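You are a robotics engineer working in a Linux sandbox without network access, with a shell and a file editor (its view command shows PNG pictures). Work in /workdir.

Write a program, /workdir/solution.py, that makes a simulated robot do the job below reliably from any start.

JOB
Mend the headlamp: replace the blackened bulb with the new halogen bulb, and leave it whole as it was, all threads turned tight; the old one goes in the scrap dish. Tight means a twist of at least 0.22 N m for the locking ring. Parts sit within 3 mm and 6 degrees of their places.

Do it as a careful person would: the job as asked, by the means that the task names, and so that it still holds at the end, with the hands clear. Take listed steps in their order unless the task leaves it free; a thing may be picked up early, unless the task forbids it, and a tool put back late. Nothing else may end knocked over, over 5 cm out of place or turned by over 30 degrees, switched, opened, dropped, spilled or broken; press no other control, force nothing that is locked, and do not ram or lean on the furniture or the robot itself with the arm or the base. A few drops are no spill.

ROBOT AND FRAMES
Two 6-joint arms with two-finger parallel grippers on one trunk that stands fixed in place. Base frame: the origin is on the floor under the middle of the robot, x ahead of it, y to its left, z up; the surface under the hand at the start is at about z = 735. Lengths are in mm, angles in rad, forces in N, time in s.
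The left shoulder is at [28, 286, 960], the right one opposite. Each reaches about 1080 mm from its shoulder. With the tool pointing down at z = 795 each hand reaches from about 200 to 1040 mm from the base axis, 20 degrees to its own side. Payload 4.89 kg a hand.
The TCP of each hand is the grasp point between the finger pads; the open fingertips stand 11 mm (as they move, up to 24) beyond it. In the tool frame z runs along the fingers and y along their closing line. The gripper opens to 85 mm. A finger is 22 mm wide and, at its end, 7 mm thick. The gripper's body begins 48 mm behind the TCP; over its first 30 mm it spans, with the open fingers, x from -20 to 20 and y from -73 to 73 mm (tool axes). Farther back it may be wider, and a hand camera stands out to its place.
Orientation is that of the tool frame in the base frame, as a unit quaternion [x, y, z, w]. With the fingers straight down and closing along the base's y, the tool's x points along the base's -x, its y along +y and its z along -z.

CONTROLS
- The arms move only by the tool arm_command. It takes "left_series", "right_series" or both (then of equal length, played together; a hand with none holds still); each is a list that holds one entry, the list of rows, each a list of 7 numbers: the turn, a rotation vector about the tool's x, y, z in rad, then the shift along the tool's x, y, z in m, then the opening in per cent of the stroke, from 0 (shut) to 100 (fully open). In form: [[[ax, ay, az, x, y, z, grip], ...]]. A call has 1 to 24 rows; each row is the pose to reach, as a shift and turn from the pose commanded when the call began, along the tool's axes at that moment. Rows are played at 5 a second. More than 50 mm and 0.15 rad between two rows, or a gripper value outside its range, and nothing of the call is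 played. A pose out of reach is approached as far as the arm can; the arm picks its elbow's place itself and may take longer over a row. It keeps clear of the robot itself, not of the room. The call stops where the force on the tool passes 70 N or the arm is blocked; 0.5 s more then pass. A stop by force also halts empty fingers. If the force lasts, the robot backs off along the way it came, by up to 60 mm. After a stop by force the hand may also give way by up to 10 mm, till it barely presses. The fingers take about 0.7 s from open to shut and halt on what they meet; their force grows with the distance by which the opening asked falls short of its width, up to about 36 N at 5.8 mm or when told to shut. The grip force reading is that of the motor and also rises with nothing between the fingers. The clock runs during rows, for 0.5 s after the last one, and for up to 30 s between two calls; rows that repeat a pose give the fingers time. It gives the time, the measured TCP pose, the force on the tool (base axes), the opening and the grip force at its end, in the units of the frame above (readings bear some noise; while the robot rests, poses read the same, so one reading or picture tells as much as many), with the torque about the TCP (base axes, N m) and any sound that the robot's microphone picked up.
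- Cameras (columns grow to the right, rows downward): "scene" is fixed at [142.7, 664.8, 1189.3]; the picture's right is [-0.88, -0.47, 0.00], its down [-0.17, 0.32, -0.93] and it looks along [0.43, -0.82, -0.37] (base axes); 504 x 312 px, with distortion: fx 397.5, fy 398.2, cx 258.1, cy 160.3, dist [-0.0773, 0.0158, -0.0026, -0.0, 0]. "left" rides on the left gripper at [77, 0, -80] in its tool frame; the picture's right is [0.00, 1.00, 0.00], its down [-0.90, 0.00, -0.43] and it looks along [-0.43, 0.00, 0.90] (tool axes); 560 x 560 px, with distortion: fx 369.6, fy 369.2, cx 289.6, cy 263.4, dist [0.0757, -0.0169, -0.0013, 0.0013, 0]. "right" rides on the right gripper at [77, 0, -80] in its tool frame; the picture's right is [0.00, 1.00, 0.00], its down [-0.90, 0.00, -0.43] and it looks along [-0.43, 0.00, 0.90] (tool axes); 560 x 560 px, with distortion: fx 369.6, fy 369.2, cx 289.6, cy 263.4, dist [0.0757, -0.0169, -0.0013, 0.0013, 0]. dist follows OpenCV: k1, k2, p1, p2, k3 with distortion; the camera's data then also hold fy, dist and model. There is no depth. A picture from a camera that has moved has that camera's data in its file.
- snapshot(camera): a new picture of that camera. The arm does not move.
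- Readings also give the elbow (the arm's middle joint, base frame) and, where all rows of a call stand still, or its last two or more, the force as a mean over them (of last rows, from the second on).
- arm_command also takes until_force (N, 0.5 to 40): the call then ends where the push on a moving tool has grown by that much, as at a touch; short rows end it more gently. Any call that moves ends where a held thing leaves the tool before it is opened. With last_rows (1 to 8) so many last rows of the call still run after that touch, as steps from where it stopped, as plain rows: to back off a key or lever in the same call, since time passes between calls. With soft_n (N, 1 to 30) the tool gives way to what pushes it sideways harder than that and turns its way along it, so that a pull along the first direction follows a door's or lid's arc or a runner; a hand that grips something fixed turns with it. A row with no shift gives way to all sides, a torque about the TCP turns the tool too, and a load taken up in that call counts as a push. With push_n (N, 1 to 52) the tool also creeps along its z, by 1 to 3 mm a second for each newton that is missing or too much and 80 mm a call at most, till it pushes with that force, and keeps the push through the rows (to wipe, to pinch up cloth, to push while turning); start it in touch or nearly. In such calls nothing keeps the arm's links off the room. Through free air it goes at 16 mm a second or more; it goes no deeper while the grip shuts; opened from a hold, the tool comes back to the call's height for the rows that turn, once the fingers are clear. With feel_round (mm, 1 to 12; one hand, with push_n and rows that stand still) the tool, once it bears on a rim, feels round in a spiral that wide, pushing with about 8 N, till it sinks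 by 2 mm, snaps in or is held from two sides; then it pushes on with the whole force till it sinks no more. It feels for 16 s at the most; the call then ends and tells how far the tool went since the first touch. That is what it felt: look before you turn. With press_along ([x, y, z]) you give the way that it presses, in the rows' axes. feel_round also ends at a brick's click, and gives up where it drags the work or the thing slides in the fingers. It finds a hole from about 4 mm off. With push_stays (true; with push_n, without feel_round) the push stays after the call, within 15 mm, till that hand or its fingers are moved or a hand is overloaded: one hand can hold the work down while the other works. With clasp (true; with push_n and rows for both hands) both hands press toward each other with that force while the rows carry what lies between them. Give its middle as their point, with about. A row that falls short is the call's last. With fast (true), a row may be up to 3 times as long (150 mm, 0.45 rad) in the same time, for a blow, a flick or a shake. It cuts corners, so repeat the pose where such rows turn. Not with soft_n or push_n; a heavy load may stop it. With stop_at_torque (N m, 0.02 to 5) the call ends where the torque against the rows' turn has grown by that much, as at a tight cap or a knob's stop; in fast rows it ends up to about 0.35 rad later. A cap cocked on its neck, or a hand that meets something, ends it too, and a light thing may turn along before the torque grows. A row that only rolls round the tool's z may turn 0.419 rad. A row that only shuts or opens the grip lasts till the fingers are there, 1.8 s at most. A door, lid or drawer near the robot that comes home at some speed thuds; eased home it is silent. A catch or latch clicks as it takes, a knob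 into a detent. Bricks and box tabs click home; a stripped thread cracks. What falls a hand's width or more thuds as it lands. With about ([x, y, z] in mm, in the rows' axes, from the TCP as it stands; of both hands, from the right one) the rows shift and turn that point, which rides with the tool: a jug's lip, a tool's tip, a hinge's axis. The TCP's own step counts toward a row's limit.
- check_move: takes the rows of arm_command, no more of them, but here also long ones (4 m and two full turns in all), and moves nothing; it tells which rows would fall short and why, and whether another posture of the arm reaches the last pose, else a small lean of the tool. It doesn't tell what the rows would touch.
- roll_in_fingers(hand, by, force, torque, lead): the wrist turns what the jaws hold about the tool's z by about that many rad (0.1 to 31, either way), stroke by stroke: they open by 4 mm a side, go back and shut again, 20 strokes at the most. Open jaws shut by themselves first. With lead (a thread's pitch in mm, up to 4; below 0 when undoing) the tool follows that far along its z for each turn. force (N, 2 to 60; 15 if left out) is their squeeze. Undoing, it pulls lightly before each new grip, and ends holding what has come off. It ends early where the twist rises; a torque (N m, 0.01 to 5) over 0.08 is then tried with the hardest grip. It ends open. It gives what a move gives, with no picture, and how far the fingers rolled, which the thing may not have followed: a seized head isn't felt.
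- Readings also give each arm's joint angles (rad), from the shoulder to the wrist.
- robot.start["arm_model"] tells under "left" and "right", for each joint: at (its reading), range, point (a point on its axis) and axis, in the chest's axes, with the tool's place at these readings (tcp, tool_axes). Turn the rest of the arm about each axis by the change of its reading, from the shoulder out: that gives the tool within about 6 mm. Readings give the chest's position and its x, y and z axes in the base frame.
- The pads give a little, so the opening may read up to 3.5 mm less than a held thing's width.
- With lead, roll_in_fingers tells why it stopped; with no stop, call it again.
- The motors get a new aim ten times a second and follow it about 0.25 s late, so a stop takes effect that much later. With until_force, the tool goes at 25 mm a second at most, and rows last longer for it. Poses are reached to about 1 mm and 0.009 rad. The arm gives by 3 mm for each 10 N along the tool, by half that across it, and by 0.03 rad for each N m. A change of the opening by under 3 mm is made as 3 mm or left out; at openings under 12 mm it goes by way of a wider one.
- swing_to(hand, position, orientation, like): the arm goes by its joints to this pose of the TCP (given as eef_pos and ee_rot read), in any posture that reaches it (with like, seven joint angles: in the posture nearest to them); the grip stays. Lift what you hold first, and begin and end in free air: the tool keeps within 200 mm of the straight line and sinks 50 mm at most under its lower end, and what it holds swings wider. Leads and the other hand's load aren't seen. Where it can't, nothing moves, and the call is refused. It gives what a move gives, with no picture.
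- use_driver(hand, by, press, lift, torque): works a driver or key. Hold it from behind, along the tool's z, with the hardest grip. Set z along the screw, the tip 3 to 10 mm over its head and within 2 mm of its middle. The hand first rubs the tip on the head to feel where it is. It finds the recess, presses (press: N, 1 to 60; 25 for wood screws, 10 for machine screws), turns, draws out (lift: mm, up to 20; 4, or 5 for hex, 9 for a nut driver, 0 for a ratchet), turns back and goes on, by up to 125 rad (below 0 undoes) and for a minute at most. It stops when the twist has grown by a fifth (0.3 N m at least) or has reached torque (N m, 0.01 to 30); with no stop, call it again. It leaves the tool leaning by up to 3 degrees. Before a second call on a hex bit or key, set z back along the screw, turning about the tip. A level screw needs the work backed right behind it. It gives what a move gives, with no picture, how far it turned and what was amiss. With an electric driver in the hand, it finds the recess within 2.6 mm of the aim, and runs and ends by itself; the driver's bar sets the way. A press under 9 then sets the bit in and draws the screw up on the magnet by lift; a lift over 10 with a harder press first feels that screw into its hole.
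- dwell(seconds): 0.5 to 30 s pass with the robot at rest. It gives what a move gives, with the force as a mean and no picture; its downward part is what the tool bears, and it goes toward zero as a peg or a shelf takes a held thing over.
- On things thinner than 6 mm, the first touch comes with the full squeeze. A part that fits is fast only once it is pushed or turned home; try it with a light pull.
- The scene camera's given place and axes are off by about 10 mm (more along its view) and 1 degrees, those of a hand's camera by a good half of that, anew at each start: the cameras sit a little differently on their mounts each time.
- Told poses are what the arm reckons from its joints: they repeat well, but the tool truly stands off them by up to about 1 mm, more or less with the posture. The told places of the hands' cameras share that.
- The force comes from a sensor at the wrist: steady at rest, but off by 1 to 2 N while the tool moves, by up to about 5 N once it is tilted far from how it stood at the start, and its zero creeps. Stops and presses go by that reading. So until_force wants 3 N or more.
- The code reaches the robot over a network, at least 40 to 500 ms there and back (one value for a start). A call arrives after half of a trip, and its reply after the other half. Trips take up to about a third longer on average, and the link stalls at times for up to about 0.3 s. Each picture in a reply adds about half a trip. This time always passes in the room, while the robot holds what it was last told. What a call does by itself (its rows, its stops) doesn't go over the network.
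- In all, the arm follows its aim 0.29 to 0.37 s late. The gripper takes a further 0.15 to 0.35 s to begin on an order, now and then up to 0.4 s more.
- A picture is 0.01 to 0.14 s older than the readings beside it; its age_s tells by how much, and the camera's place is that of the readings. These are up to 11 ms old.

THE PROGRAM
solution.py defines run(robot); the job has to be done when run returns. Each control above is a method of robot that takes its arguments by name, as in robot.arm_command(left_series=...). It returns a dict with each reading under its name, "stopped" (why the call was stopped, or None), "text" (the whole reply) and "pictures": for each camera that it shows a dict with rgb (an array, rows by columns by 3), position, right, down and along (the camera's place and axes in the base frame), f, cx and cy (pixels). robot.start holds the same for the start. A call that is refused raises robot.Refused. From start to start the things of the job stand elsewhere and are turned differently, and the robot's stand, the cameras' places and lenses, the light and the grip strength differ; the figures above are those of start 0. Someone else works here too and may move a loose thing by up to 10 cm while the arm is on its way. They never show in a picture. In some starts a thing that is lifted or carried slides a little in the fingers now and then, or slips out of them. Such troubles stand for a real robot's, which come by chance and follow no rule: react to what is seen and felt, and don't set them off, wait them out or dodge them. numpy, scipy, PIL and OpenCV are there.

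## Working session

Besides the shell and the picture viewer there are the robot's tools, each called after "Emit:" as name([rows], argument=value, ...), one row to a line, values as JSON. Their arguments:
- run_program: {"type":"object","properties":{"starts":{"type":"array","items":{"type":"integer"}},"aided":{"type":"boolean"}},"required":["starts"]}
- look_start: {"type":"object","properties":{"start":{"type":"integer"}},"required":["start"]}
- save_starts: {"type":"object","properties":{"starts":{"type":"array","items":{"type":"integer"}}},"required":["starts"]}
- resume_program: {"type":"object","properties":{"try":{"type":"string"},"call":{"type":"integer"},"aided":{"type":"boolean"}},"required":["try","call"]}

Start 0 reads:
t: 0.0
left_eef_pos: [534.1, 170.8, 1098.2]
left_ee_rot: [0.0, 1.0, 0.0, 0.0]
left_wrist_force: [-0.1, 0.0, 0.0]
left_ft_torque: [0.0, 0.0, 0.0]
left_opening: 85.1
left_gripper_force: 0.1
left_joint angles: [0.23, 0.068, 0.0, 1.614, 1.682, 1.571, 0.232]
left_elbow: [86.8, 406.9, 1384.1]
right_eef_pos: [612.1, -351.2, 1064.8]
right_ee_rot: [0.0, 1.0, 0.0, -0.001]
right_wrist_force: [0.2, -0.1, 0.2]
right_ft_torque: [0.02, 0.02, -0.01]
right_opening: 85.1
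right_gripper_force: 0.1
right_joint angles: [-0.119, 0.131, 0.0, 1.63, 1.761, 1.571, -0.119]
right_elbow: [116.0, -420.0, 1380.9]
chest position: [0.0, -0.1, 960.1]
chest axes: [[1.0, -0.0004, 0.0], [0.0004, 1.0, 0.0], [0.0, 0.0, 1.0]]
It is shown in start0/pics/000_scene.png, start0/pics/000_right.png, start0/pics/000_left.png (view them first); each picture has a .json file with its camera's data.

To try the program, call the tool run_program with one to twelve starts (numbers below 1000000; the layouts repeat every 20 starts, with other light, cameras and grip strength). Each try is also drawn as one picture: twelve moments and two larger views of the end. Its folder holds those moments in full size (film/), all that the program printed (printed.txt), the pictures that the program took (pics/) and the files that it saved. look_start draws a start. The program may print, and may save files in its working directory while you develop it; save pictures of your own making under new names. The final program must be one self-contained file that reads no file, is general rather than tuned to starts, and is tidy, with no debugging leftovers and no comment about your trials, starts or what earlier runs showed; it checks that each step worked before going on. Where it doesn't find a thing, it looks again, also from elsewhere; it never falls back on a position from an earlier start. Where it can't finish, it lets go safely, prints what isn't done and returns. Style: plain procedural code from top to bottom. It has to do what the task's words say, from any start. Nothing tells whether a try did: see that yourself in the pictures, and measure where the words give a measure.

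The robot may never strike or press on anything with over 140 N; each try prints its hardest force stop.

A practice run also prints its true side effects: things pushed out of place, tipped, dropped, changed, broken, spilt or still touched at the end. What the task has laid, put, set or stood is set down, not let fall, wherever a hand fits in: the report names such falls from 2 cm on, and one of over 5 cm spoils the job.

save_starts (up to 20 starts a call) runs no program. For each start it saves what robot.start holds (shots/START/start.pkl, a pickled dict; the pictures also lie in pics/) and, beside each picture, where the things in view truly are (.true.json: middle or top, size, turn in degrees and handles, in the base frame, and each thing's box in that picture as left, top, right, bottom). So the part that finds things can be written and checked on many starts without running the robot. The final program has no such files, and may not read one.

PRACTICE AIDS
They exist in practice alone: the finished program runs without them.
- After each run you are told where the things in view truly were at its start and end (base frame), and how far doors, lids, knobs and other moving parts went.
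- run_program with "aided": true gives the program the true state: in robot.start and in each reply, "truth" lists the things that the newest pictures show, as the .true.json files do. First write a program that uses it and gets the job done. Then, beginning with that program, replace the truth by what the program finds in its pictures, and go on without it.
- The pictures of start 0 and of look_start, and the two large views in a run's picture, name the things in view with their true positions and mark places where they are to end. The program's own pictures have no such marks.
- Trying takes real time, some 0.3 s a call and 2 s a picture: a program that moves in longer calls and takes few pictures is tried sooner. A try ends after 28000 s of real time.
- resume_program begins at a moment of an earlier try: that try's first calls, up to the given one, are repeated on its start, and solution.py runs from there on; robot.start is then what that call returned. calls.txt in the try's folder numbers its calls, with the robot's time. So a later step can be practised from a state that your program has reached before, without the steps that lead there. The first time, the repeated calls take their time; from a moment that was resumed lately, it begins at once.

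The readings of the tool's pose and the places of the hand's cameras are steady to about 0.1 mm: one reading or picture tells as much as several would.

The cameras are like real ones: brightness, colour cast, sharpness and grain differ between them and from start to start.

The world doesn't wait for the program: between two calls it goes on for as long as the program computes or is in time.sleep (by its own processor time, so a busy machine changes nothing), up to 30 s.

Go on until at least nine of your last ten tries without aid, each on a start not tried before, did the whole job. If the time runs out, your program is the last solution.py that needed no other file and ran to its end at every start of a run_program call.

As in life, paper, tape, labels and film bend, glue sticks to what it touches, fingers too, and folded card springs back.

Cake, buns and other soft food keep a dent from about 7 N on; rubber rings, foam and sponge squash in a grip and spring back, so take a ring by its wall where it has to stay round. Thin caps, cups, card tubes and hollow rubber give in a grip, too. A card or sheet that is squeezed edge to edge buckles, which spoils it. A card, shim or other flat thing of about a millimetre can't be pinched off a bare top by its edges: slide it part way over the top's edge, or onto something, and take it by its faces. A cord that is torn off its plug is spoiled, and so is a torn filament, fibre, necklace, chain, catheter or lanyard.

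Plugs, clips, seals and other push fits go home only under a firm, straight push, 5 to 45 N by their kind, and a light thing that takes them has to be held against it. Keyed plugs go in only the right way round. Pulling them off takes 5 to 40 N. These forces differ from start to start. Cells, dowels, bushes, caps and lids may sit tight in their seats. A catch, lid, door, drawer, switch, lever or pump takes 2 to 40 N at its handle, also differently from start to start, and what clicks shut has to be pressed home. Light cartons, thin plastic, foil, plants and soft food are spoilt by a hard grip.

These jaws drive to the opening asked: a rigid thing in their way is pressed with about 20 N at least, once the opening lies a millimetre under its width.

```bash
cd /workdir; ls -laR . | head -50; cat start0/pics/*.json; nproc; free -g; python3 -c "import cv2, scipy, numpy; print(cv2.__version__, scipy.__version__, numpy.__version__)"
```

```text
.:
total 16
drwxr-xr-x  4 agent agent 4096 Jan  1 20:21 .
drwxr-xr-x 22 root  root  4096 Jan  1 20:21 ..
drwxr-xr-x  2 agent agent 4096 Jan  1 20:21 pics
drwxr-xr-x  3 agent agent 4096 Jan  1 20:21 start0

./pics:
total 8
drwxr-xr-x 2 agent agent 4096 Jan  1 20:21 .
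drwxr-xr-x 4 agent agent 4096 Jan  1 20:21 ..

./start0:
total 12
drwxr-xr-x 3 agent agent 4096 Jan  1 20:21 .
drwxr-xr-x 4 agent agent 4096 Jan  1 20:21 ..
drwxr-xr-x 2 agent agent 4096 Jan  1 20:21 pics

./start0/pics:
total 1068
drwxr-xr-x 2 agent agent   4096 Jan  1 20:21 .
drwxr-xr-x 3 agent agent   4096 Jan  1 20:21 ..
-rw-r--r-- 1 agent agent    274 Jan  1  1970 000_left.json
-rw-r--r-- 1 agent agent 447330 Jan  1  1970 000_left.png
-rw-r--r-- 1 agent agent    275 Jan  1  1970 000_right.json
-rw-r--r-- 1 agent agent 412718 Jan  1  1970 000_right.png
-rw-r--r-- 1 agent agent    274 Jan  1  1970 000_scene.json
-rw-r--r-- 1 agent agent 207970 Jan  1  1970 000_scene.png
{"position": [456.6, 170.6, 1178.7], "right": [-0.0006, 1.0, -0.0005], "down": [0.9032, 0.0009, 0.4291], "along": [0.4291, -0.0003, -0.9032], "f": 369.6, "cx": 289.6, "cy": 263.4, "fy": 369.2, "dist": [0.0757, -0.0169, -0.0013, 0.0013, 0], "model": "radial", "age_s": 0.018}{"position": [534.5, -351.5, 1145.5], "right": [0.0009, 1.0, -0.0006], "down": [0.9035, -0.0005, 0.4285], "along": [0.4285, -0.0009, -0.9035], "f": 369.6, "cx": 289.6, "cy": 263.4, "fy": 369.2, "dist": [0.0757, -0.0169, -0.0013, 0.0013, 0], "model": "radial", "age_s": 0.046}{"position": [142.7, 664.8, 1189.3], "right": [-0.8847, -0.4662, 0.0], "down": [-0.1706, 0.3237, -0.9306], "along": [0.4339, -0.8233, -0.3659], "f": 397.5, "cx": 258.1, "cy": 160.3, "fy": 398.2, "dist": [-0.0773, 0.0158, -0.0026, -0.0, 0], "model": "radial", "age_s": 0.026}2
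               total        used        free      shared  buff/cache   available
Mem:               3           0           3           0           0           3
Swap:              0           0           0
4.12.0 1.16.1 2.3.5
```

View /workdir/start0/pics/000_scene.png

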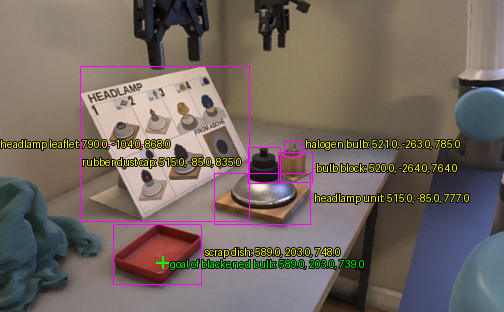

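View /workdir/start0/pics/000_right.png

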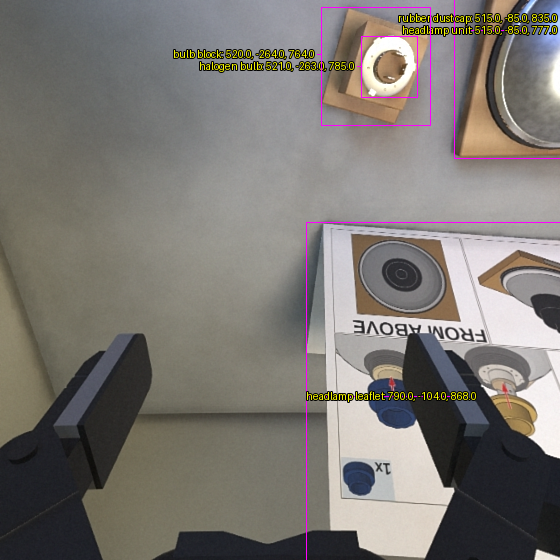

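View /workdir/start0/pics/000_left.png

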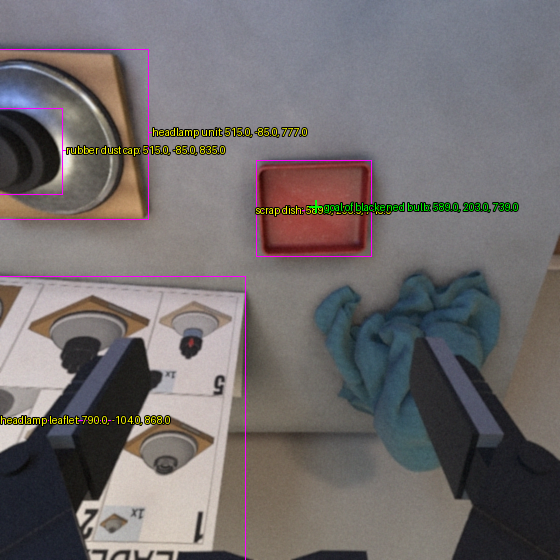

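Emit:
save_starts(starts=[0,1,2,3,4,5,6,7,8,9,10,11,12,13,14,15,16,17,18,19])

```text
shots/0: start.pkl, pics/000_scene.true.json, pics/000_right.true.json, pics/000_left.true.json
shots/1: start.pkl, pics/000_scene.true.json, pics/000_right.true.json, pics/000_left.true.json
shots/2: start.pkl, pics/000_scene.true.json, pics/000_right.true.json, pics/000_left.true.json
shots/3: start.pkl, pics/000_scene.true.json, pics/000_right.true.json, pics/000_left.true.json
shots/4: start.pkl, 
shots/5: start.pkl, pics/000_scene.true.json, pics/000_right.true.json, pics/000_left.true.json
shots/6: start.pkl, 
shots/7: start.pkl, pics/000_scene.true.json, pics/000_right.true.json, pics/000_left.true.json
shots/8: start.pkl, pics/000_scene.true.json, pics/000_right.true.json, pics/000_left.true.json
shots/9: start.pkl, pics/000_scene.true.json, pics/000_right.true.json, pics/000_left.true.json
shots/10: start.pkl, pics/000_scene.true.json, pics/000_right.true.json, pics/000_left.true.json
shots/11: start.pkl, pics/000_scene.true.json, pics/000_right.true.json, pics/000_left.true.json
shots/12: start.pkl, pics/000_scene.true.json, pics/000_right.true.json, pics/000_left.true.json
shots/13: start.pkl, 
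shots/14: start.pkl, 
shots/15: start.pkl, pics/000_scene.true.json, pics/000_right.true.json, pics/000_left.true.json
shots/16: start.pkl, pics/000_scene.true.json, pics/000_right.true.json, pics/000_left.true.json
shots/17: start.pkl, pics/000_scene.true.json, pics/000_right.true.json, pics/000_left.true.json
shots/18: start.pkl, pics/000_scene.true.json, pics/000_right.true.json, pics/000_left.true.json
shots/19: start.pkl, 
```

```bash
cd /workdir; ls -R shots/0 shots/4; cat shots/0/pics/*.true.json; python3 -c "
import pickle
d=pickle.load(open('shots/0/start.pkl','rb'))
for k,v in d.items():
    if k=='pictures':
        for c,p in v.items():
            print(c,{a:(b if a!='rgb' else b.shape) for a,b in p.items()})
    else: print(k,repr(v))
"
```

```text
shots/0:
pics
start.pkl

shots/0/pics:
000_left.json
000_left.png
000_left.true.json
000_right.json
000_right.png
000_right.true.json
000_scene.json
000_scene.png
000_scene.true.json

shots/4:
pics
start.pkl

shots/4/pics:
000_left.json
000_left.png
000_right.json
000_right.png
000_scene.json
000_scene.png
{"time_s": 0.0, "things": [{"name": "headlamp unit", "centre": [515.0, -85.0, 777.0], "size": [170.0, 170.0, 84.0], "yaw": -90.0, "tilt": 0, "foot_top_z": [735.0, 819.0], "box": [-15, 49, 148, 219]}, {"name": "halogen bulb", "centre": [521.0, -263.0, 785.0], "size": [45.0, 45.0, 80.0], "yaw": -105.0, "tilt": 180, "foot_top_z": [745.0, 825.0]}, {"name": "rubber dust cap", "centre": [515.0, -85.0, 835.0], "size": [71.0, 71.0, 67.0], "yaw": -90.0, "tilt": 0, "foot_top_z": [801.0, 868.0], "box": [-13, 108, 62, 194]}, {"name": "scrap dish", "top": [589.0, 203.0, 739.0], "size": [122.0, 102.0], "yaw": -88.0}, {"name": "bulb block", "centre": [520.0, -264.0, 764.0], "size": [80.0, 80.0, 58.0], "yaw": -105.0, "tilt":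 0, "foot_top_z": [735.0, 793.0]}, {"name": "scrap dish", "centre": [589.0, 203.0, 748.0], "size": [130.0, 110.0, 26.0], "yaw": -88.0, "tilt": 0, "foot_top_z": [735.0, 761.0], "box": [256, 160, 371, 256]}, {"name": "headlamp leaflet", "centre": [790.0, -104.0, 868.0], "size": [420.0, 193.0, 265.0], "yaw": -95.0, "tilt": 0, "foot_top_z": [735.0, 1000.0], "box": [-17, 276, 245, 570]}]}{"time_s": 0.0, "things": [{"name": "headlamp unit", "centre": [515.0, -85.0, 777.0], "size": [170.0, 170.0, 84.0], "yaw": -90.0, "tilt": 0, "foot_top_z": [735.0, 819.0], "box": [454, -46, 600, 158]}, {"name": "halogen bulb", "centre": [521.0, -263.0, 785.0], "size": [45.0, 45.0, 80.0], "yaw": -105.0, "tilt": 180, "foot_top_z": [745.0, 825.0], "box": [361, 36, 417, 97]}, {"name": "rubber dust cap", "centre": [515.0, -85.0, 835.0], "size": [71.0, 71.0, 67.0], "yaw": -90.0, "tilt": 0, "foot_top_z": [801.0, 868.0], "box": [567, 16, 597, 104]}, {"name": "scrap dish", "top": [589.0, 203.0, 739.0], "size": [122.0, 102.0], "yaw": -88.0}, {"name": "bulb block", "centre": [520.0, -264.0, 764.0], "size": [80.0, 80.0, 58.0], "yaw": -105.0, "tilt": 0, "foot_top_z": [735.0, 793.0], "box": [321, 7, 430, 125]}, {"name": "scrap dish", "centre": [589.0, 203.0, 748.0], "size": [130.0, 110.0, 26.0], "yaw": -88.0, "tilt": 0, "foot_top_z": [735.0, 761.0]}, {"name": "headlamp leaflet", "centre": [790.0, -104.0, 868.0], "size": [420.0, 193.0, 265.0], "yaw": -95.0, "tilt": 0, "foot_top_z": [735.0, 1000.0], "box": [306, 222, 599, 570]}]}{"time_s": 0.0, "things": [{"name": "headlamp unit", "centre": [515.0, -85.0, 777.0], "size": [170.0, 170.0, 84.0], "yaw": -90.0, "tilt": 0, "foot_top_z": [735.0, 819.0], "box": [214, 173, 310, 224]}, {"name": "halogen bulb", "centre": [521.0, -263.0, 785.0], "size": [45.0, 45.0, 80.0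], "yaw": -105.0, "tilt": 180, "foot_top_z": [745.0, 825.0], "box": [284, 141, 301, 157]}, {"name": "rubber dust cap", "centre": [515.0, -85.0, 835.0], "size": [71.0, 71.0, 67.0], "yaw": -90.0, "tilt": 0, "foot_top_z": [801.0, 868.0], "box": [248, 147, 280, 183]}, {"name": "scrap dish", "top": [589.0, 203.0, 739.0], "size": [122.0, 102.0], "yaw": -88.0}, {"name": "bulb block", "centre": [520.0, -264.0, 764.0], "size": [80.0, 80.0, 58.0], "yaw": -105.0, "tilt": 0, "foot_top_z": [735.0, 793.0], "box": [278, 152, 312, 182]}, {"name": "scrap dish", "centre": [589.0, 203.0, 748.0], "size": [130.0, 110.0, 26.0], "yaw": -88.0, "tilt": 0, "foot_top_z": [735.0, 761.0], "box": [113, 224, 201, 284]}, {"name": "headlamp leaflet", "centre": [790.0, -104.0, 868.0], "size": [420.0, 193.0, 265.0], "yaw": -95.0, "tilt": 0, "foot_top_z": [735.0, 1000.0], "box": [80, 66, 249, 221]}]}stopped None
text 't: 0.0\nleft_eef_pos: [534.1, 170.8, 1098.2]\nleft_ee_rot: [0.0, 1.0, 0.0, 0.0]\nleft_wrist_force: [-0.1, 0.0, 0.0]\nleft_ft_torque: [0.0, 0.0, 0.0]\nleft_opening: 85.1\nleft_gripper_force: 0.1\nleft_joint angles: [0.23, 0.068, 0.0, 1.614, 1.682, 1.571, 0.232]\nleft_elbow: [86.8, 406.9, 1384.1]\nright_eef_pos: [612.1, -351.2, 1064.8]\nright_ee_rot: [0.0, 1.0, 0.0, -0.001]\nright_wrist_force: [0.2, -0.1, 0.2]\nright_ft_torque: [0.02, 0.02, -0.01]\nright_opening: 85.1\nright_gripper_force: 0.1\nright_joint angles: [-0.119, 0.131, 0.0, 1.63, 1.761, 1.571, -0.119]\nright_elbow: [116.0, -420.0, 1380.9]\nchest position: [0.0, -0.1, 960.1]\nchest axes: [[1.0, -0.0004, 0.0], [0.0004, 1.0, 0.0], [0.0, 0.0, 1.0]]'
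t 0.0
left_eef_pos [534.1, 170.8, 1098.2]
left_ee_rot [0.0, 1.0, 0.0, 0.0]
left_wrist_force [-0.1, 0.0, 0.0]
left_ft_torque [0.0, 0.0, 0.0]
left_opening 85.1
left_gripper_force 0.1
left_joint angles [0.23, 0.068, 0.0, 1.614, 1.682, 1.571, 0.232]
left_elbow [86.8, 406.9, 1384.1]
right_eef_pos [612.1, -351.2, 1064.8]
right_ee_rot [0.0, 1.0, 0.0, -0.001]
right_wrist_force [0.2, -0.1, 0.2]
right_ft_torque [0.02, 0.02, -0.01]
right_opening 85.1
right_gripper_force 0.1
right_joint angles [-0.119, 0.131, 0.0, 1.63, 1.761, 1.571, -0.119]
right_elbow [116.0, -420.0, 1380.9]
chest position [0.0, -0.1, 960.1]
chest axes [[1.0, -0.0004, 0.0], [0.0004, 1.0, 0.0], [0.0, 0.0, 1.0]]
scene {'position': array([ 142.7,  664.8, 1189.3]), 'right': array([-0.8847, -0.4662,  0.    ]), 'down': array([-0.1706,  0.3237, -0.9306]), 'along': array([ 0.4339, -0.8233, -0.3659]), 'f': 397.5, 'cx': 258.1, 'cy': 160.3, 'fy': 398.2, 'dist': array([-0.0773,  0.0158, -0.0026, -0.    ,  0.    ]), 'model': 'radial', 'age_s': 0.026, 'rgb': (312, 504, 3)}
right {'position': array([ 534.5, -351.5, 1145.5]), 'right': array([ 9.e-04,  1.e+00, -6.e-04]), 'down': array([ 9.035e-01, -5.000e-04,  4.285e-01]), 'along': array([ 4.285e-01, -9.000e-04, -9.035e-01]), 'f': 369.6, 'cx': 289.6, 'cy': 263.4, 'fy': 369.2, 'dist': array([ 0.0757, -0.0169, -0.0013,  0.0013,  0.    ]), 'model': 'radial', 'age_s': 0.046, 'rgb': (560, 560, 3)}
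left {'position': array([ 456.6,  170.6, 1178.7]), 'right': array([-6.e-04,  1.e+00, -5.e-04]), 'down': array([9.032e-01, 9.000e-04, 4.291e-01]), 'along': array([ 4.291e-01, -3.000e-04, -9.032e-01]), 'f': 369.6, 'cx': 289.6, 'cy': 263.4, 'fy': 369.2, 'dist': array([ 0.0757, -0.0169, -0.0013,  0.0013,  0.    ]), 'model': 'radial', 'age_s': 0.018, 'rgb': (560, 560, 3)}
arm_model {'left': {'at': [0.23073, 0.06824, 0.00017, 1.61408, 1.68162, 1.57115, 0.23195], 'range': [[-2.96706, 2.96706], [-1.65806, 1.95477], [0.0, 0.0], [0.03491, 2.86234], [-1.15192, 4.76475], [-2.96706, 2.96706], [-3.05433, 3.05433]], 'point': [[60.0, 420.0, 0.0], [28.4, 285.7, 0.0], [28.4, 285.7, 0.0], [86.6, 406.6, 424.0], [465.9, 317.5, 380.4], [436.8, 193.8, 380.4], [534.1, 171.0, 280.3]], 'axis': [[0.0, 0.0, -1.0], [0.2287, 0.9735, 0.0], [0.0, 0.0, 0.0], [0.2287, 0.9735, 0.0], [-0.2287, -0.9735, 0.0], [0.9735, -0.2287, -0.0006], [0.0005, -0.0005, 1.0]], 'slides': [False, False, False, False, False, False, False], 'tcp': [534.0, 171.1, 138.3], 'tool_axes': [[-1.0, -0.0011, 0.0005], [-0.0011, 1.0, 0.0005], [-0.0005, 0.0005, -1.0]]}, 'right': {'at': [-0.11886, 0.13073, 0.0, 1.63066, 1.76016, 1.57062, -0.11868], 'range': [[-2.96706, 2.96706], [-1.65806, 1.95477], [0.0, 0.0], [0.03491, 2.86234], [-1.15192, 4.76475], [-2.96706, 2.96706], [-3.05433, 3.05433]], 'point': [[60.0, -420.0, 0.0], [76.4, -283.0, 0.0], [76.4, -283.0, 0.0], [115.9, -419.6, 421.4], [498.0, -465.3, 347.1], [513.1, -339.2, 347.1], [612.3, -351.0, 247.0]], 'axis': [[0.0, 0.0, 1.0], [0.1186, 0.9929, 0.0], [0.0, 0.0, 0.0], [0.1186, 0.9929, 0.0], [-0.1186, -0.9929, 0.0], [-0.9929, 0.1186, 0.0012], [-0.0012, 0.0004, -1.0]], 'slides': [False, False, False, False, False, False, False], 'tcp': [612.1, -350.9, 104.9], 'tool_axes': [[-1.0, 0.0002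, 0.0012], [0.0002, 1.0, 0.0004], [-0.0012, 0.0004, -1.0]]}}
```

```bash
cd /workdir; mkdir -p tmp; cat > tmp/sheet.py <<'E'
import pickle, numpy as np, cv2, json, glob, os
for cam in ['scene','left','right']:
    ims=[]
    for s in range(20):
        d=pickle.load(open(f'shots/{s}/start.pkl','rb'))
        im=d['pictures'][cam]['rgb'][:,:,::-1].copy()
        if cam!='scene': im=cv2.resize(im,(380,380),interpolation=cv2.INTER_AREA)
        cv2.putText(im,str(s),(5,25),0,0.8,(0,255,255),2)
        ims.append(im)
    if cam=='scene':
        h=max(i.shape[0] for i in ims); w=max(i.shape[1] for i in ims)
        ims=[cv2.copyMakeBorder(i,0,h-i.shape[0],0,w-i.shape[1],0) for i in ims]
        sh=np.vstack([np.hstack(ims[i*4:i*4+4]) for i in range(5)])
    else: sh=np.vstack([np.hstack(ims[i*5:i*5+5]) for i in range(4)])
    cv2.imwrite(f'tmp/sheet_{cam}.png',sh)
for s in range(20):
    d=pickle.load(open(f'shots/{s}/start.pkl','rb'))
    print(s,'L',d['left_eef_pos'],d['left_ee_rot'],'R',d['right_eef_pos'],d['right_ee_rot'],'chest',d['chest position'],'scene',d['pictures']['scene']['position'], d['pictures']['left']['f'],d['pictures']['right']['f'])
    T={}
    for f in glob.glob(f'shots/{s}/pics/*.true.json'):
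        for t in json.load(open(f))['things']:
            if 'centre' in t: T[t['name']]=t
    for n,t in sorted(T.items()): print('    ',n,t['centre'],t['size'],t['yaw'],t['tilt'],t['foot_top_z'])
E
python3 tmp/sheet.py
```

```text
0 L [534.1, 170.8, 1098.2] [0.0, 1.0, 0.0, 0.0] R [612.1, -351.2, 1064.8] [0.0, 1.0, 0.0, -0.001] chest [0.0, -0.1, 960.1] scene [ 142.7  664.8 1189.3] 369.6 369.6
     bulb block [520.0, -264.0, 764.0] [80.0, 80.0, 58.0] -105.0 0 [735.0, 793.0]
     halogen bulb [521.0, -263.0, 785.0] [45.0, 45.0, 80.0] -105.0 180 [745.0, 825.0]
     headlamp leaflet [790.0, -104.0, 868.0] [420.0, 193.0, 265.0] -95.0 0 [735.0, 1000.0]
     headlamp unit [515.0, -85.0, 777.0] [170.0, 170.0, 84.0] -90.0 0 [735.0, 819.0]
     rubber dust cap [515.0, -85.0, 835.0] [71.0, 71.0, 67.0] -90.0 0 [801.0, 868.0]
     scrap dish [589.0, 203.0, 748.0] [130.0, 110.0, 26.0] -88.0 0 [735.0, 761.0]
1 L [544.1, 314.1, 1051.1] [0.0, 1.0, 0.0, 0.0] R [600.3, -273.1, 1128.4] [0.0, 1.0, 0.0, 0.0] chest [0.1, 0.1, 960.1] scene [  90.4  714.6 1194.5] 369.6 369.6
     bulb block [639.0, -237.0, 764.0] [80.0, 80.0, 58.0] -87.0 0 [735.0, 793.0]
     halogen bulb [639.0, -236.0, 785.0] [45.0, 45.0, 80.0] -87.0 180 [745.0, 825.0]
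     headlamp unit [565.0, 15.0, 777.0] [170.0, 170.0, 84.0] -90.0 0 [735.0, 819.0]
     rubber dust cap [565.0, 15.0, 835.0] [71.0, 71.0, 67.0] -90.0 0 [801.0, 868.0]
     scrap dish [665.0, 292.0, 748.0] [130.0, 110.0, 26.0] -71.0 0 [735.0, 761.0]Traceback (most recent call last):
  File "/workdir/tmp/sheet.py", line 23, in <module>
    for n,t in sorted(T.items()): print('    ',n,t['centre'],t['size'],t['yaw'],t['tilt'],t['foot_top_z'])
                                                             ~^^^^^^^^
KeyError: 'size'
```

View /workdir/tmp/sheet_scene.png

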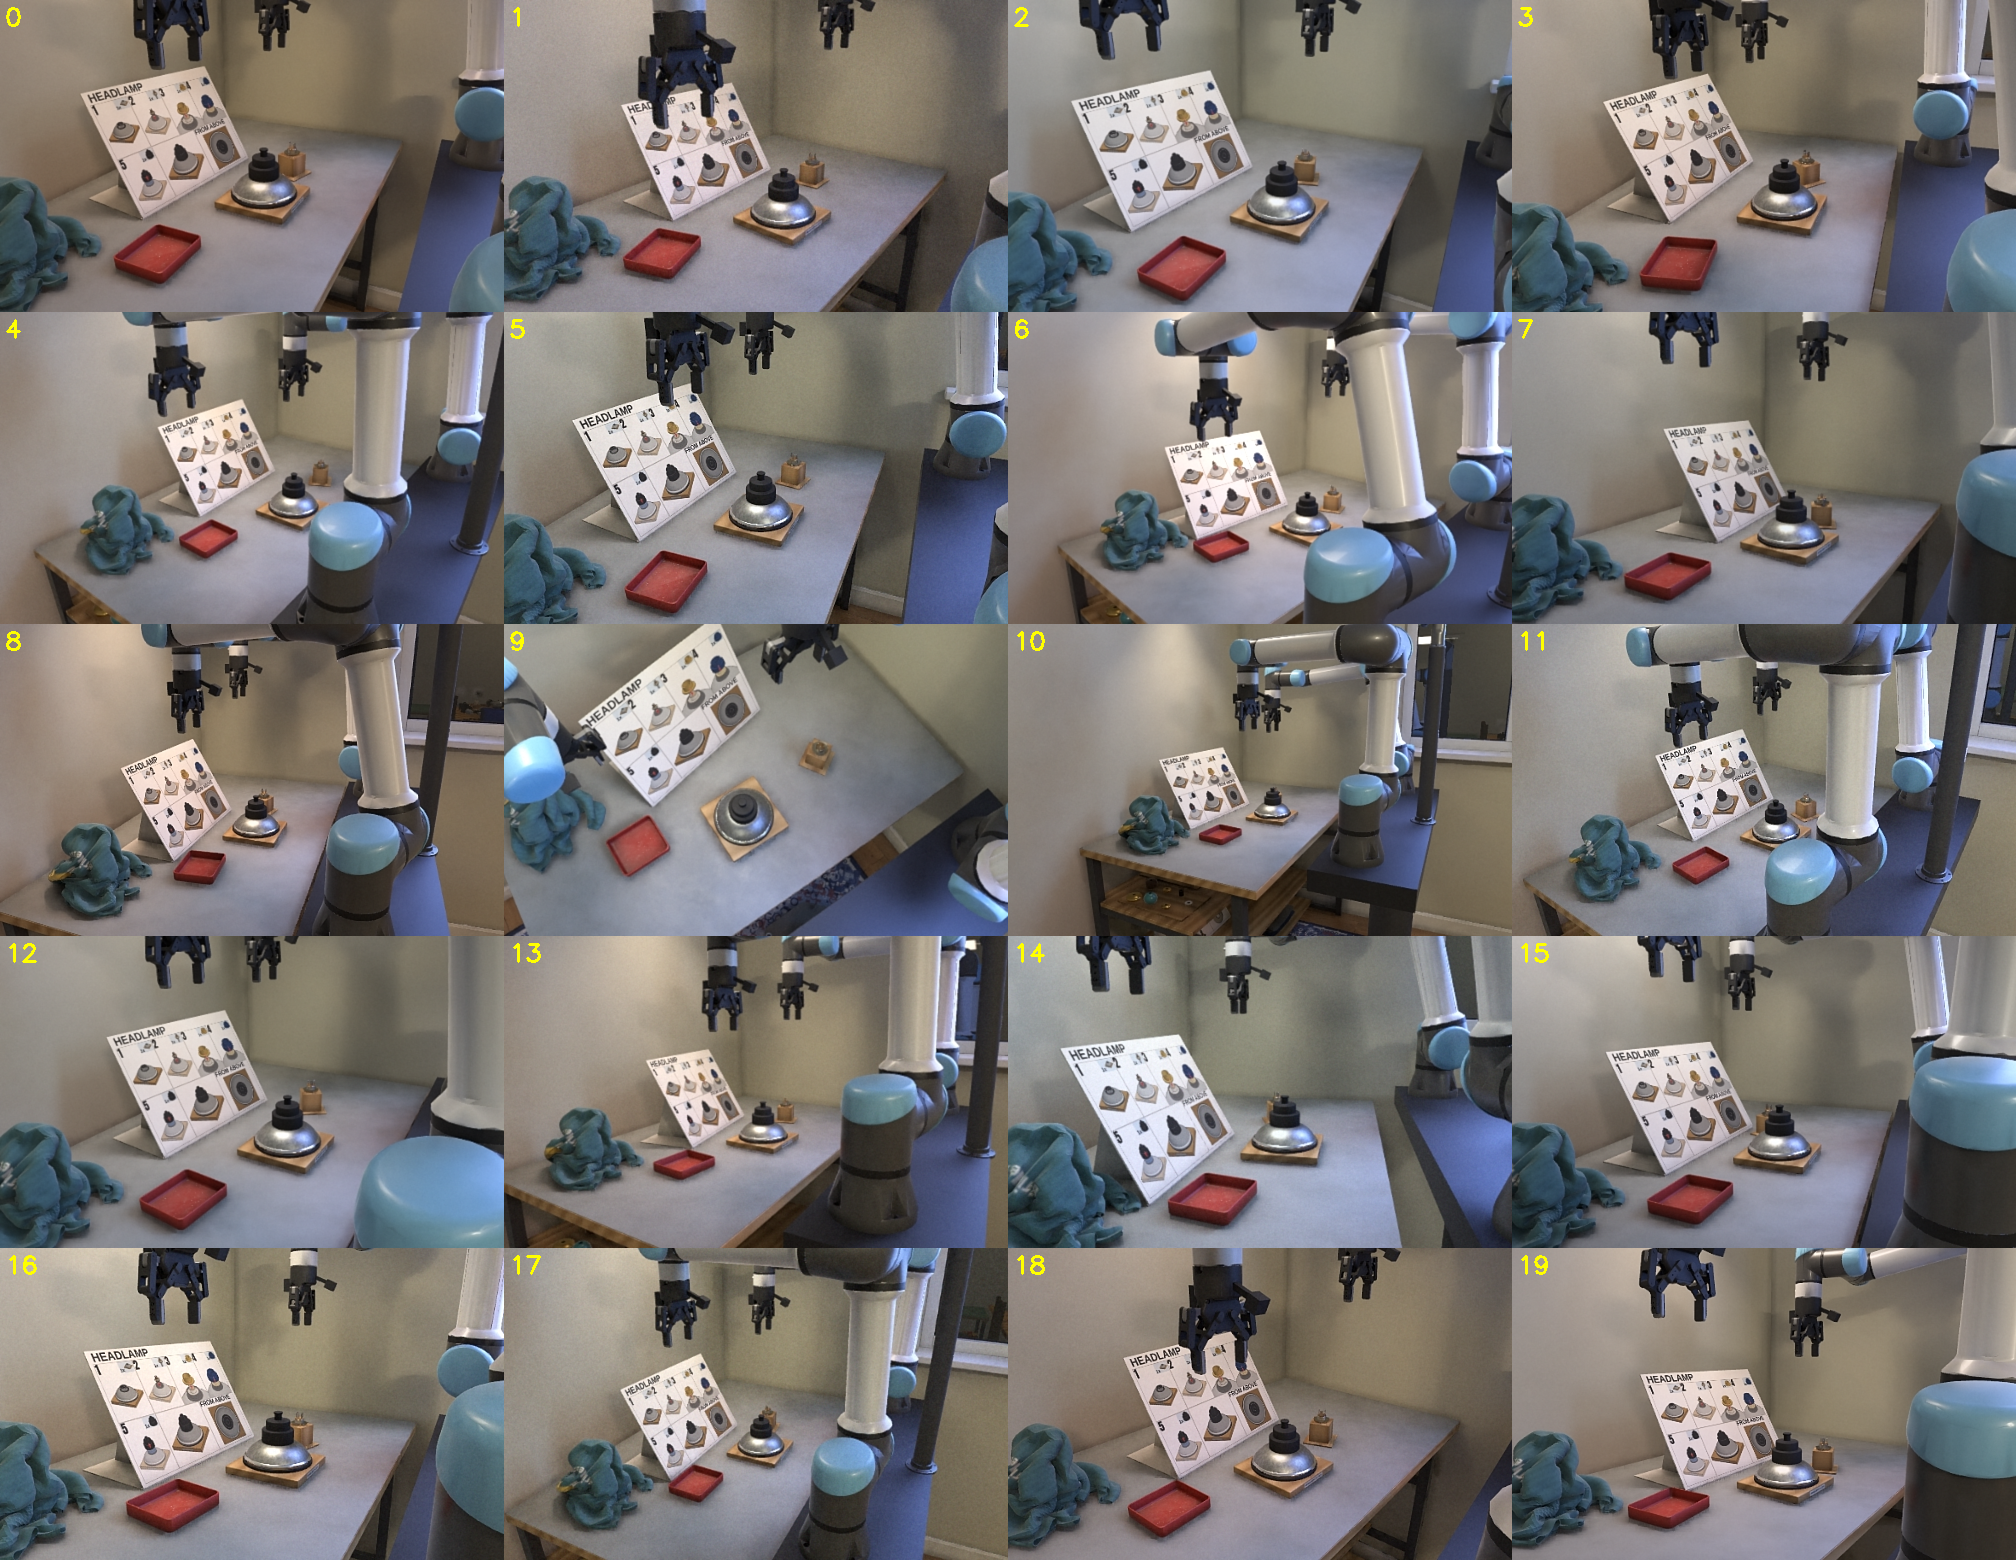

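```bash
cd /workdir; cat > tmp/tr.py <<'E'
import pickle, numpy as np, cv2, json, glob, os
for s in range(20):
    d=pickle.load(open(f'shots/{s}/start.pkl','rb'))
    print(s,'L',d['left_eef_pos'],'R',d['right_eef_pos'],'chest',d['chest position'], d['pictures']['left']['f'],d['pictures']['right']['f'])
    T={}
    for f in glob.glob(f'shots/{s}/pics/*.true.json'):
        for t in json.load(open(f))['things']:
            if 'centre' in t: T[t['name']]=t
    print('    ',' | '.join(f"{n.split()[-1]} {[int(x) for x in t['centre']]} {t.get('yaw')}" for n,t in sorted(T.items())))
E
python3 tmp/tr.py; cat shots/1/pics/000_scene.true.json
```

```text
0 L [534.1, 170.8, 1098.2] R [612.1, -351.2, 1064.8] chest [0.0, -0.1, 960.1] 369.6 369.6
     block [520, -264, 764] -105.0 | bulb [521, -263, 785] -105.0 | leaflet [790, -104, 868] -95.0 | unit [515, -85, 777] -90.0 | cap [515, -85, 835] -90.0 | dish [589, 203, 748] -88.0
1 L [544.1, 314.1, 1051.1] R [600.3, -273.1, 1128.4] chest [0.1, 0.1, 960.1] 369.6 369.6
     block [639, -237, 764] -87.0 | bulb [639, -236, 785] -87.0 | unit [565, 15, 777] -90.0 | cap [565, 15, 835] -90.0 | dish [665, 292, 748] -71.0 | t-shirt [854, 446, 778] None
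2 L [632.2, 288.6, 1132.7] R [527.3, -190.4, 1081.5] chest [0.1, -0.2, 960.0] 369.6 369.6
     block [544, -188, 764] -72.0 | bulb [545, -187, 785] -72.0 | leaflet [827, 16, 868] -98.0 | unit [515, 15, 777] -90.0 | cap [515, 15, 835] -90.0 | dish [582, 280, 748] -90.0 | t-shirt [803, 446, 778] None
3 L [555.5, 75.5, 1084.4] R [603.5, -392.5, 1053.0] chest [0.1, 0.1, 959.9] 369.6 369.6
     block [413, -277, 764] -126.0 | bulb [414, -277, 785] -126.0 | leaflet [717, -164, 868] -94.0 | unit [415, -85, 777] -90.0 | cap [415, -85, 835] -90.0 | dish [529, 183, 748] -77.0 | t-shirt [703, 346, 778] None
4 L [577.3, 302.6, 1109.3] R [535.5, -166.4, 1053.3] chest [-0.2, 0.1, 959.9] 369.6 369.6
     
5 L [574.4, 164.5, 1091.9] R [631.1, -297.3, 1055.0] chest [-0.0, -0.1, 960.2] 369.6 369.6
     block [513, -276, 764] -97.0 | bulb [514, -275, 785] -97.0 | leaflet [806, -58, 868] -95.0 | unit [515, -35, 777] -90.0 | cap [515, -35, 835] -90.0 | dish [588, 247, 748] -87.0
6 L [633.9, 176.9, 1067.7] R [623.1, -374.5, 1146.6] chest [-0.2, 0.0, 960.1] 369.6 369.6
     
7 L [596.4, 249.4, 1140.8] R [621.0, -298.5, 1135.2] chest [-0.1, 0.2, 960.0] 369.6 369.6
     block [527, -169, 764] -62.0 | bulb [527, -168, 785] -62.0 | leaflet [786, -99, 868] -83.0 | unit [515, 15, 777] -90.0 | cap [515, 15, 835] -90.0 | dish [614, 299, 748] -84.0
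8 L [555.8, 72.6, 1111.1] R [614.4, -477.6, 1142.3] chest [0.0, -0.1, 960.1] 369.6 369.6
     bulb [449, -277, 785] -103.0 | leaflet [668, -43, 868] -92.0 | unit [415, -85, 777] -90.0 | cap [415, -85, 835] -90.0 | dish [486, 186, 748] -84.0
9 L [626.5, 276.5, 1055.5] R [536.2, -163.3, 1151.5] chest [0.1, -0.0, 960.0] 369.6 369.6
     block [501, -251, 764] -59.0 | bulb [501, -250, 785] -59.0 | leaflet [768, 19, 868] -77.0 | unit [465, 15, 777] -90.0 | cap [465, 15, 835] -90.0 | dish [550, 281, 748] -88.0 | t-shirt [753, 446, 778] None
10 L [519.0, 211.9, 1136.4] R [658.3, -296.6, 1079.1] chest [-0.1, 0.0, 959.9] 369.6 369.6
     block [588, -174, 764] -59.0 | bulb [588, -173, 785] -59.0 | unit [515, 15, 777] -90.0 | cap [515, 15, 835] -90.0 | dish [591, 306, 748] -96.0
11 L [524.7, 197.4, 1106.0] R [612.5, -282.3, 1089.9] chest [-0.0, -0.0, 959.9] 369.6 369.6
     block [413, -226, 764] -110.0 | bulb [414, -226, 785] -110.0 | leaflet [703, -79, 868] -94.0 | unit [415, -35, 777] -90.0 | cap [415, -35, 835] -90.0 | dish [495, 232, 748] -97.0 | t-shirt [704, 396, 778] None
12 L [544.6, 132.0, 1128.4] R [609.6, -281.7, 1100.8] chest [-0.1, -0.0, 960.1] 369.6 369.6
     block [464, -280, 764] -56.0 | bulb [464, -279, 785] -56.0 | leaflet [715, -75, 868] -94.0 | unit [415, -35, 777] -90.0 | cap [415, -35, 835] -90.0 | dish [489, 243, 748] -94.0
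13 L [524.1, 198.6, 1102.2] R [545.1, -250.3, 1125.1] chest [-0.1, 0.2, 960.0] 369.6 369.6
     
14 L [639.1, 378.1, 1094.9] R [650.4, -264.9, 1063.0] chest [0.2, -0.2, 960.1] 369.6 369.6
     
15 L [509.5, 234.5, 1146.6] R [630.4, -294.5, 1107.6] chest [0.1, -0.0, 959.9] 369.6 369.6
     block [513, -213, 764] -106.0 | bulb [514, -213, 785] -106.0 | leaflet [690, -53, 868] -93.0 | unit [415, -35, 777] -90.0 | cap [415, -35, 835] -90.0 | dish [484, 248, 748] -91.0 | t-shirt [704, 396, 778] None
16 L [538.1, 154.8, 1066.5] R [546.2, -409.6, 1056.6] chest [-0.0, 0.0, 959.9] 369.6 369.6
     block [488, -267, 764] -105.0 | bulb [489, -267, 785] -105.0 | leaflet [731, -65, 868] -93.0 | unit [465, -85, 777] -90.0 | cap [465, -85, 835] -90.0 | dish [539, 182, 748] -96.0 | t-shirt [753, 346, 778] None
17 L [555.7, 236.0, 1149.9] R [516.0, -219.1, 1094.1] chest [-0.0, 0.0, 960.1] 369.6 369.6
     block [470, -163, 764] -82.0 | bulb [470, -163, 785] -82.0 | leaflet [672, 86, 868] -90.0 | unit [415, 15, 777] -90.0 | cap [415, 15, 835] -90.0 | dish [497, 281, 748] -91.0
18 L [530.6, 180.8, 1052.5] R [550.8, -301.7, 1121.1] chest [0.1, -0.0, 960.0] 369.6 369.6
     block [595, -236, 764] -69.0 | bulb [595, -235, 785] -69.0 | leaflet [840, -45, 868] -84.0 | unit [565, -35, 777] -90.0 | cap [565, -35, 835] -90.0 | dish [636, 240, 748] -87.0
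19 L [540.6, 314.3, 1119.7] R [594.0, -207.9, 1054.8] chest [-0.1, 0.2, 960.0] 369.6 369.6
     
{"time_s": 0.0, "things": [{"name": "headlamp unit", "centre": [565.0, 15.0, 777.0], "size": [170.0, 170.0, 84.0], "yaw": -90.0, "tilt": 0, "foot_top_z": [735.0, 819.0], "box": [229, 193, 327, 246]}, {"name": "halogen bulb", "centre": [639.0, -236.0, 785.0], "size": [45.0, 45.0, 80.0], "yaw": -87.0, "tilt": 180, "foot_top_z": [745.0, 825.0], "box": [301, 153, 316, 166]}, {"name": "rubber dust cap", "centre": [565.0, 15.0, 835.0], "size": [71.0, 71.0, 67.0], "yaw": -90.0, "tilt": 0, "foot_top_z": [801.0, 868.0], "box": [264, 168, 295, 202]}, {"name": "scrap dish", "top": [665.0, 292.0, 739.0], "size": [122.0, 102.0], "yaw": -71.0}, {"name": "scrap dish", "centre": [665.0, 292.0, 748.0], "size": [130.0, 110.0, 26.0], "yaw": -71.0, "tilt": 0, "foot_top_z": [735.0, 761.0], "box": [119, 228, 197, 280]}, {"name": "bulb block", "centre": [639.0, -237.0, 764.0], "size": [80.0, 80.0, 58.0], "yaw": -87.0, "tilt": 0, "foot_top_z": [735.0, 793.0], "box": [291, 162, 326, 189]}, {"name": "teal work t-shirt", "centre": [854.0, 446.0, 778.0], "corners": [[784.0, 315.0, 739.0], [985.0, 395.0, 737.0], [941.0, 512.0, 780.0], [726.0, 523.0, 749.0]], "top_z": 896.0, "own_corners": [[729.0, 445.0, 744.0], [877.0, 459.0, 742.0], [763.0, 332.0, 737.0], [772.0, 507.0, 736.0]], "lies_open": 0.14, "neck": [991.0, 415.0, 742.0], "box": [-4, 176, 118, 303]}]}
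```

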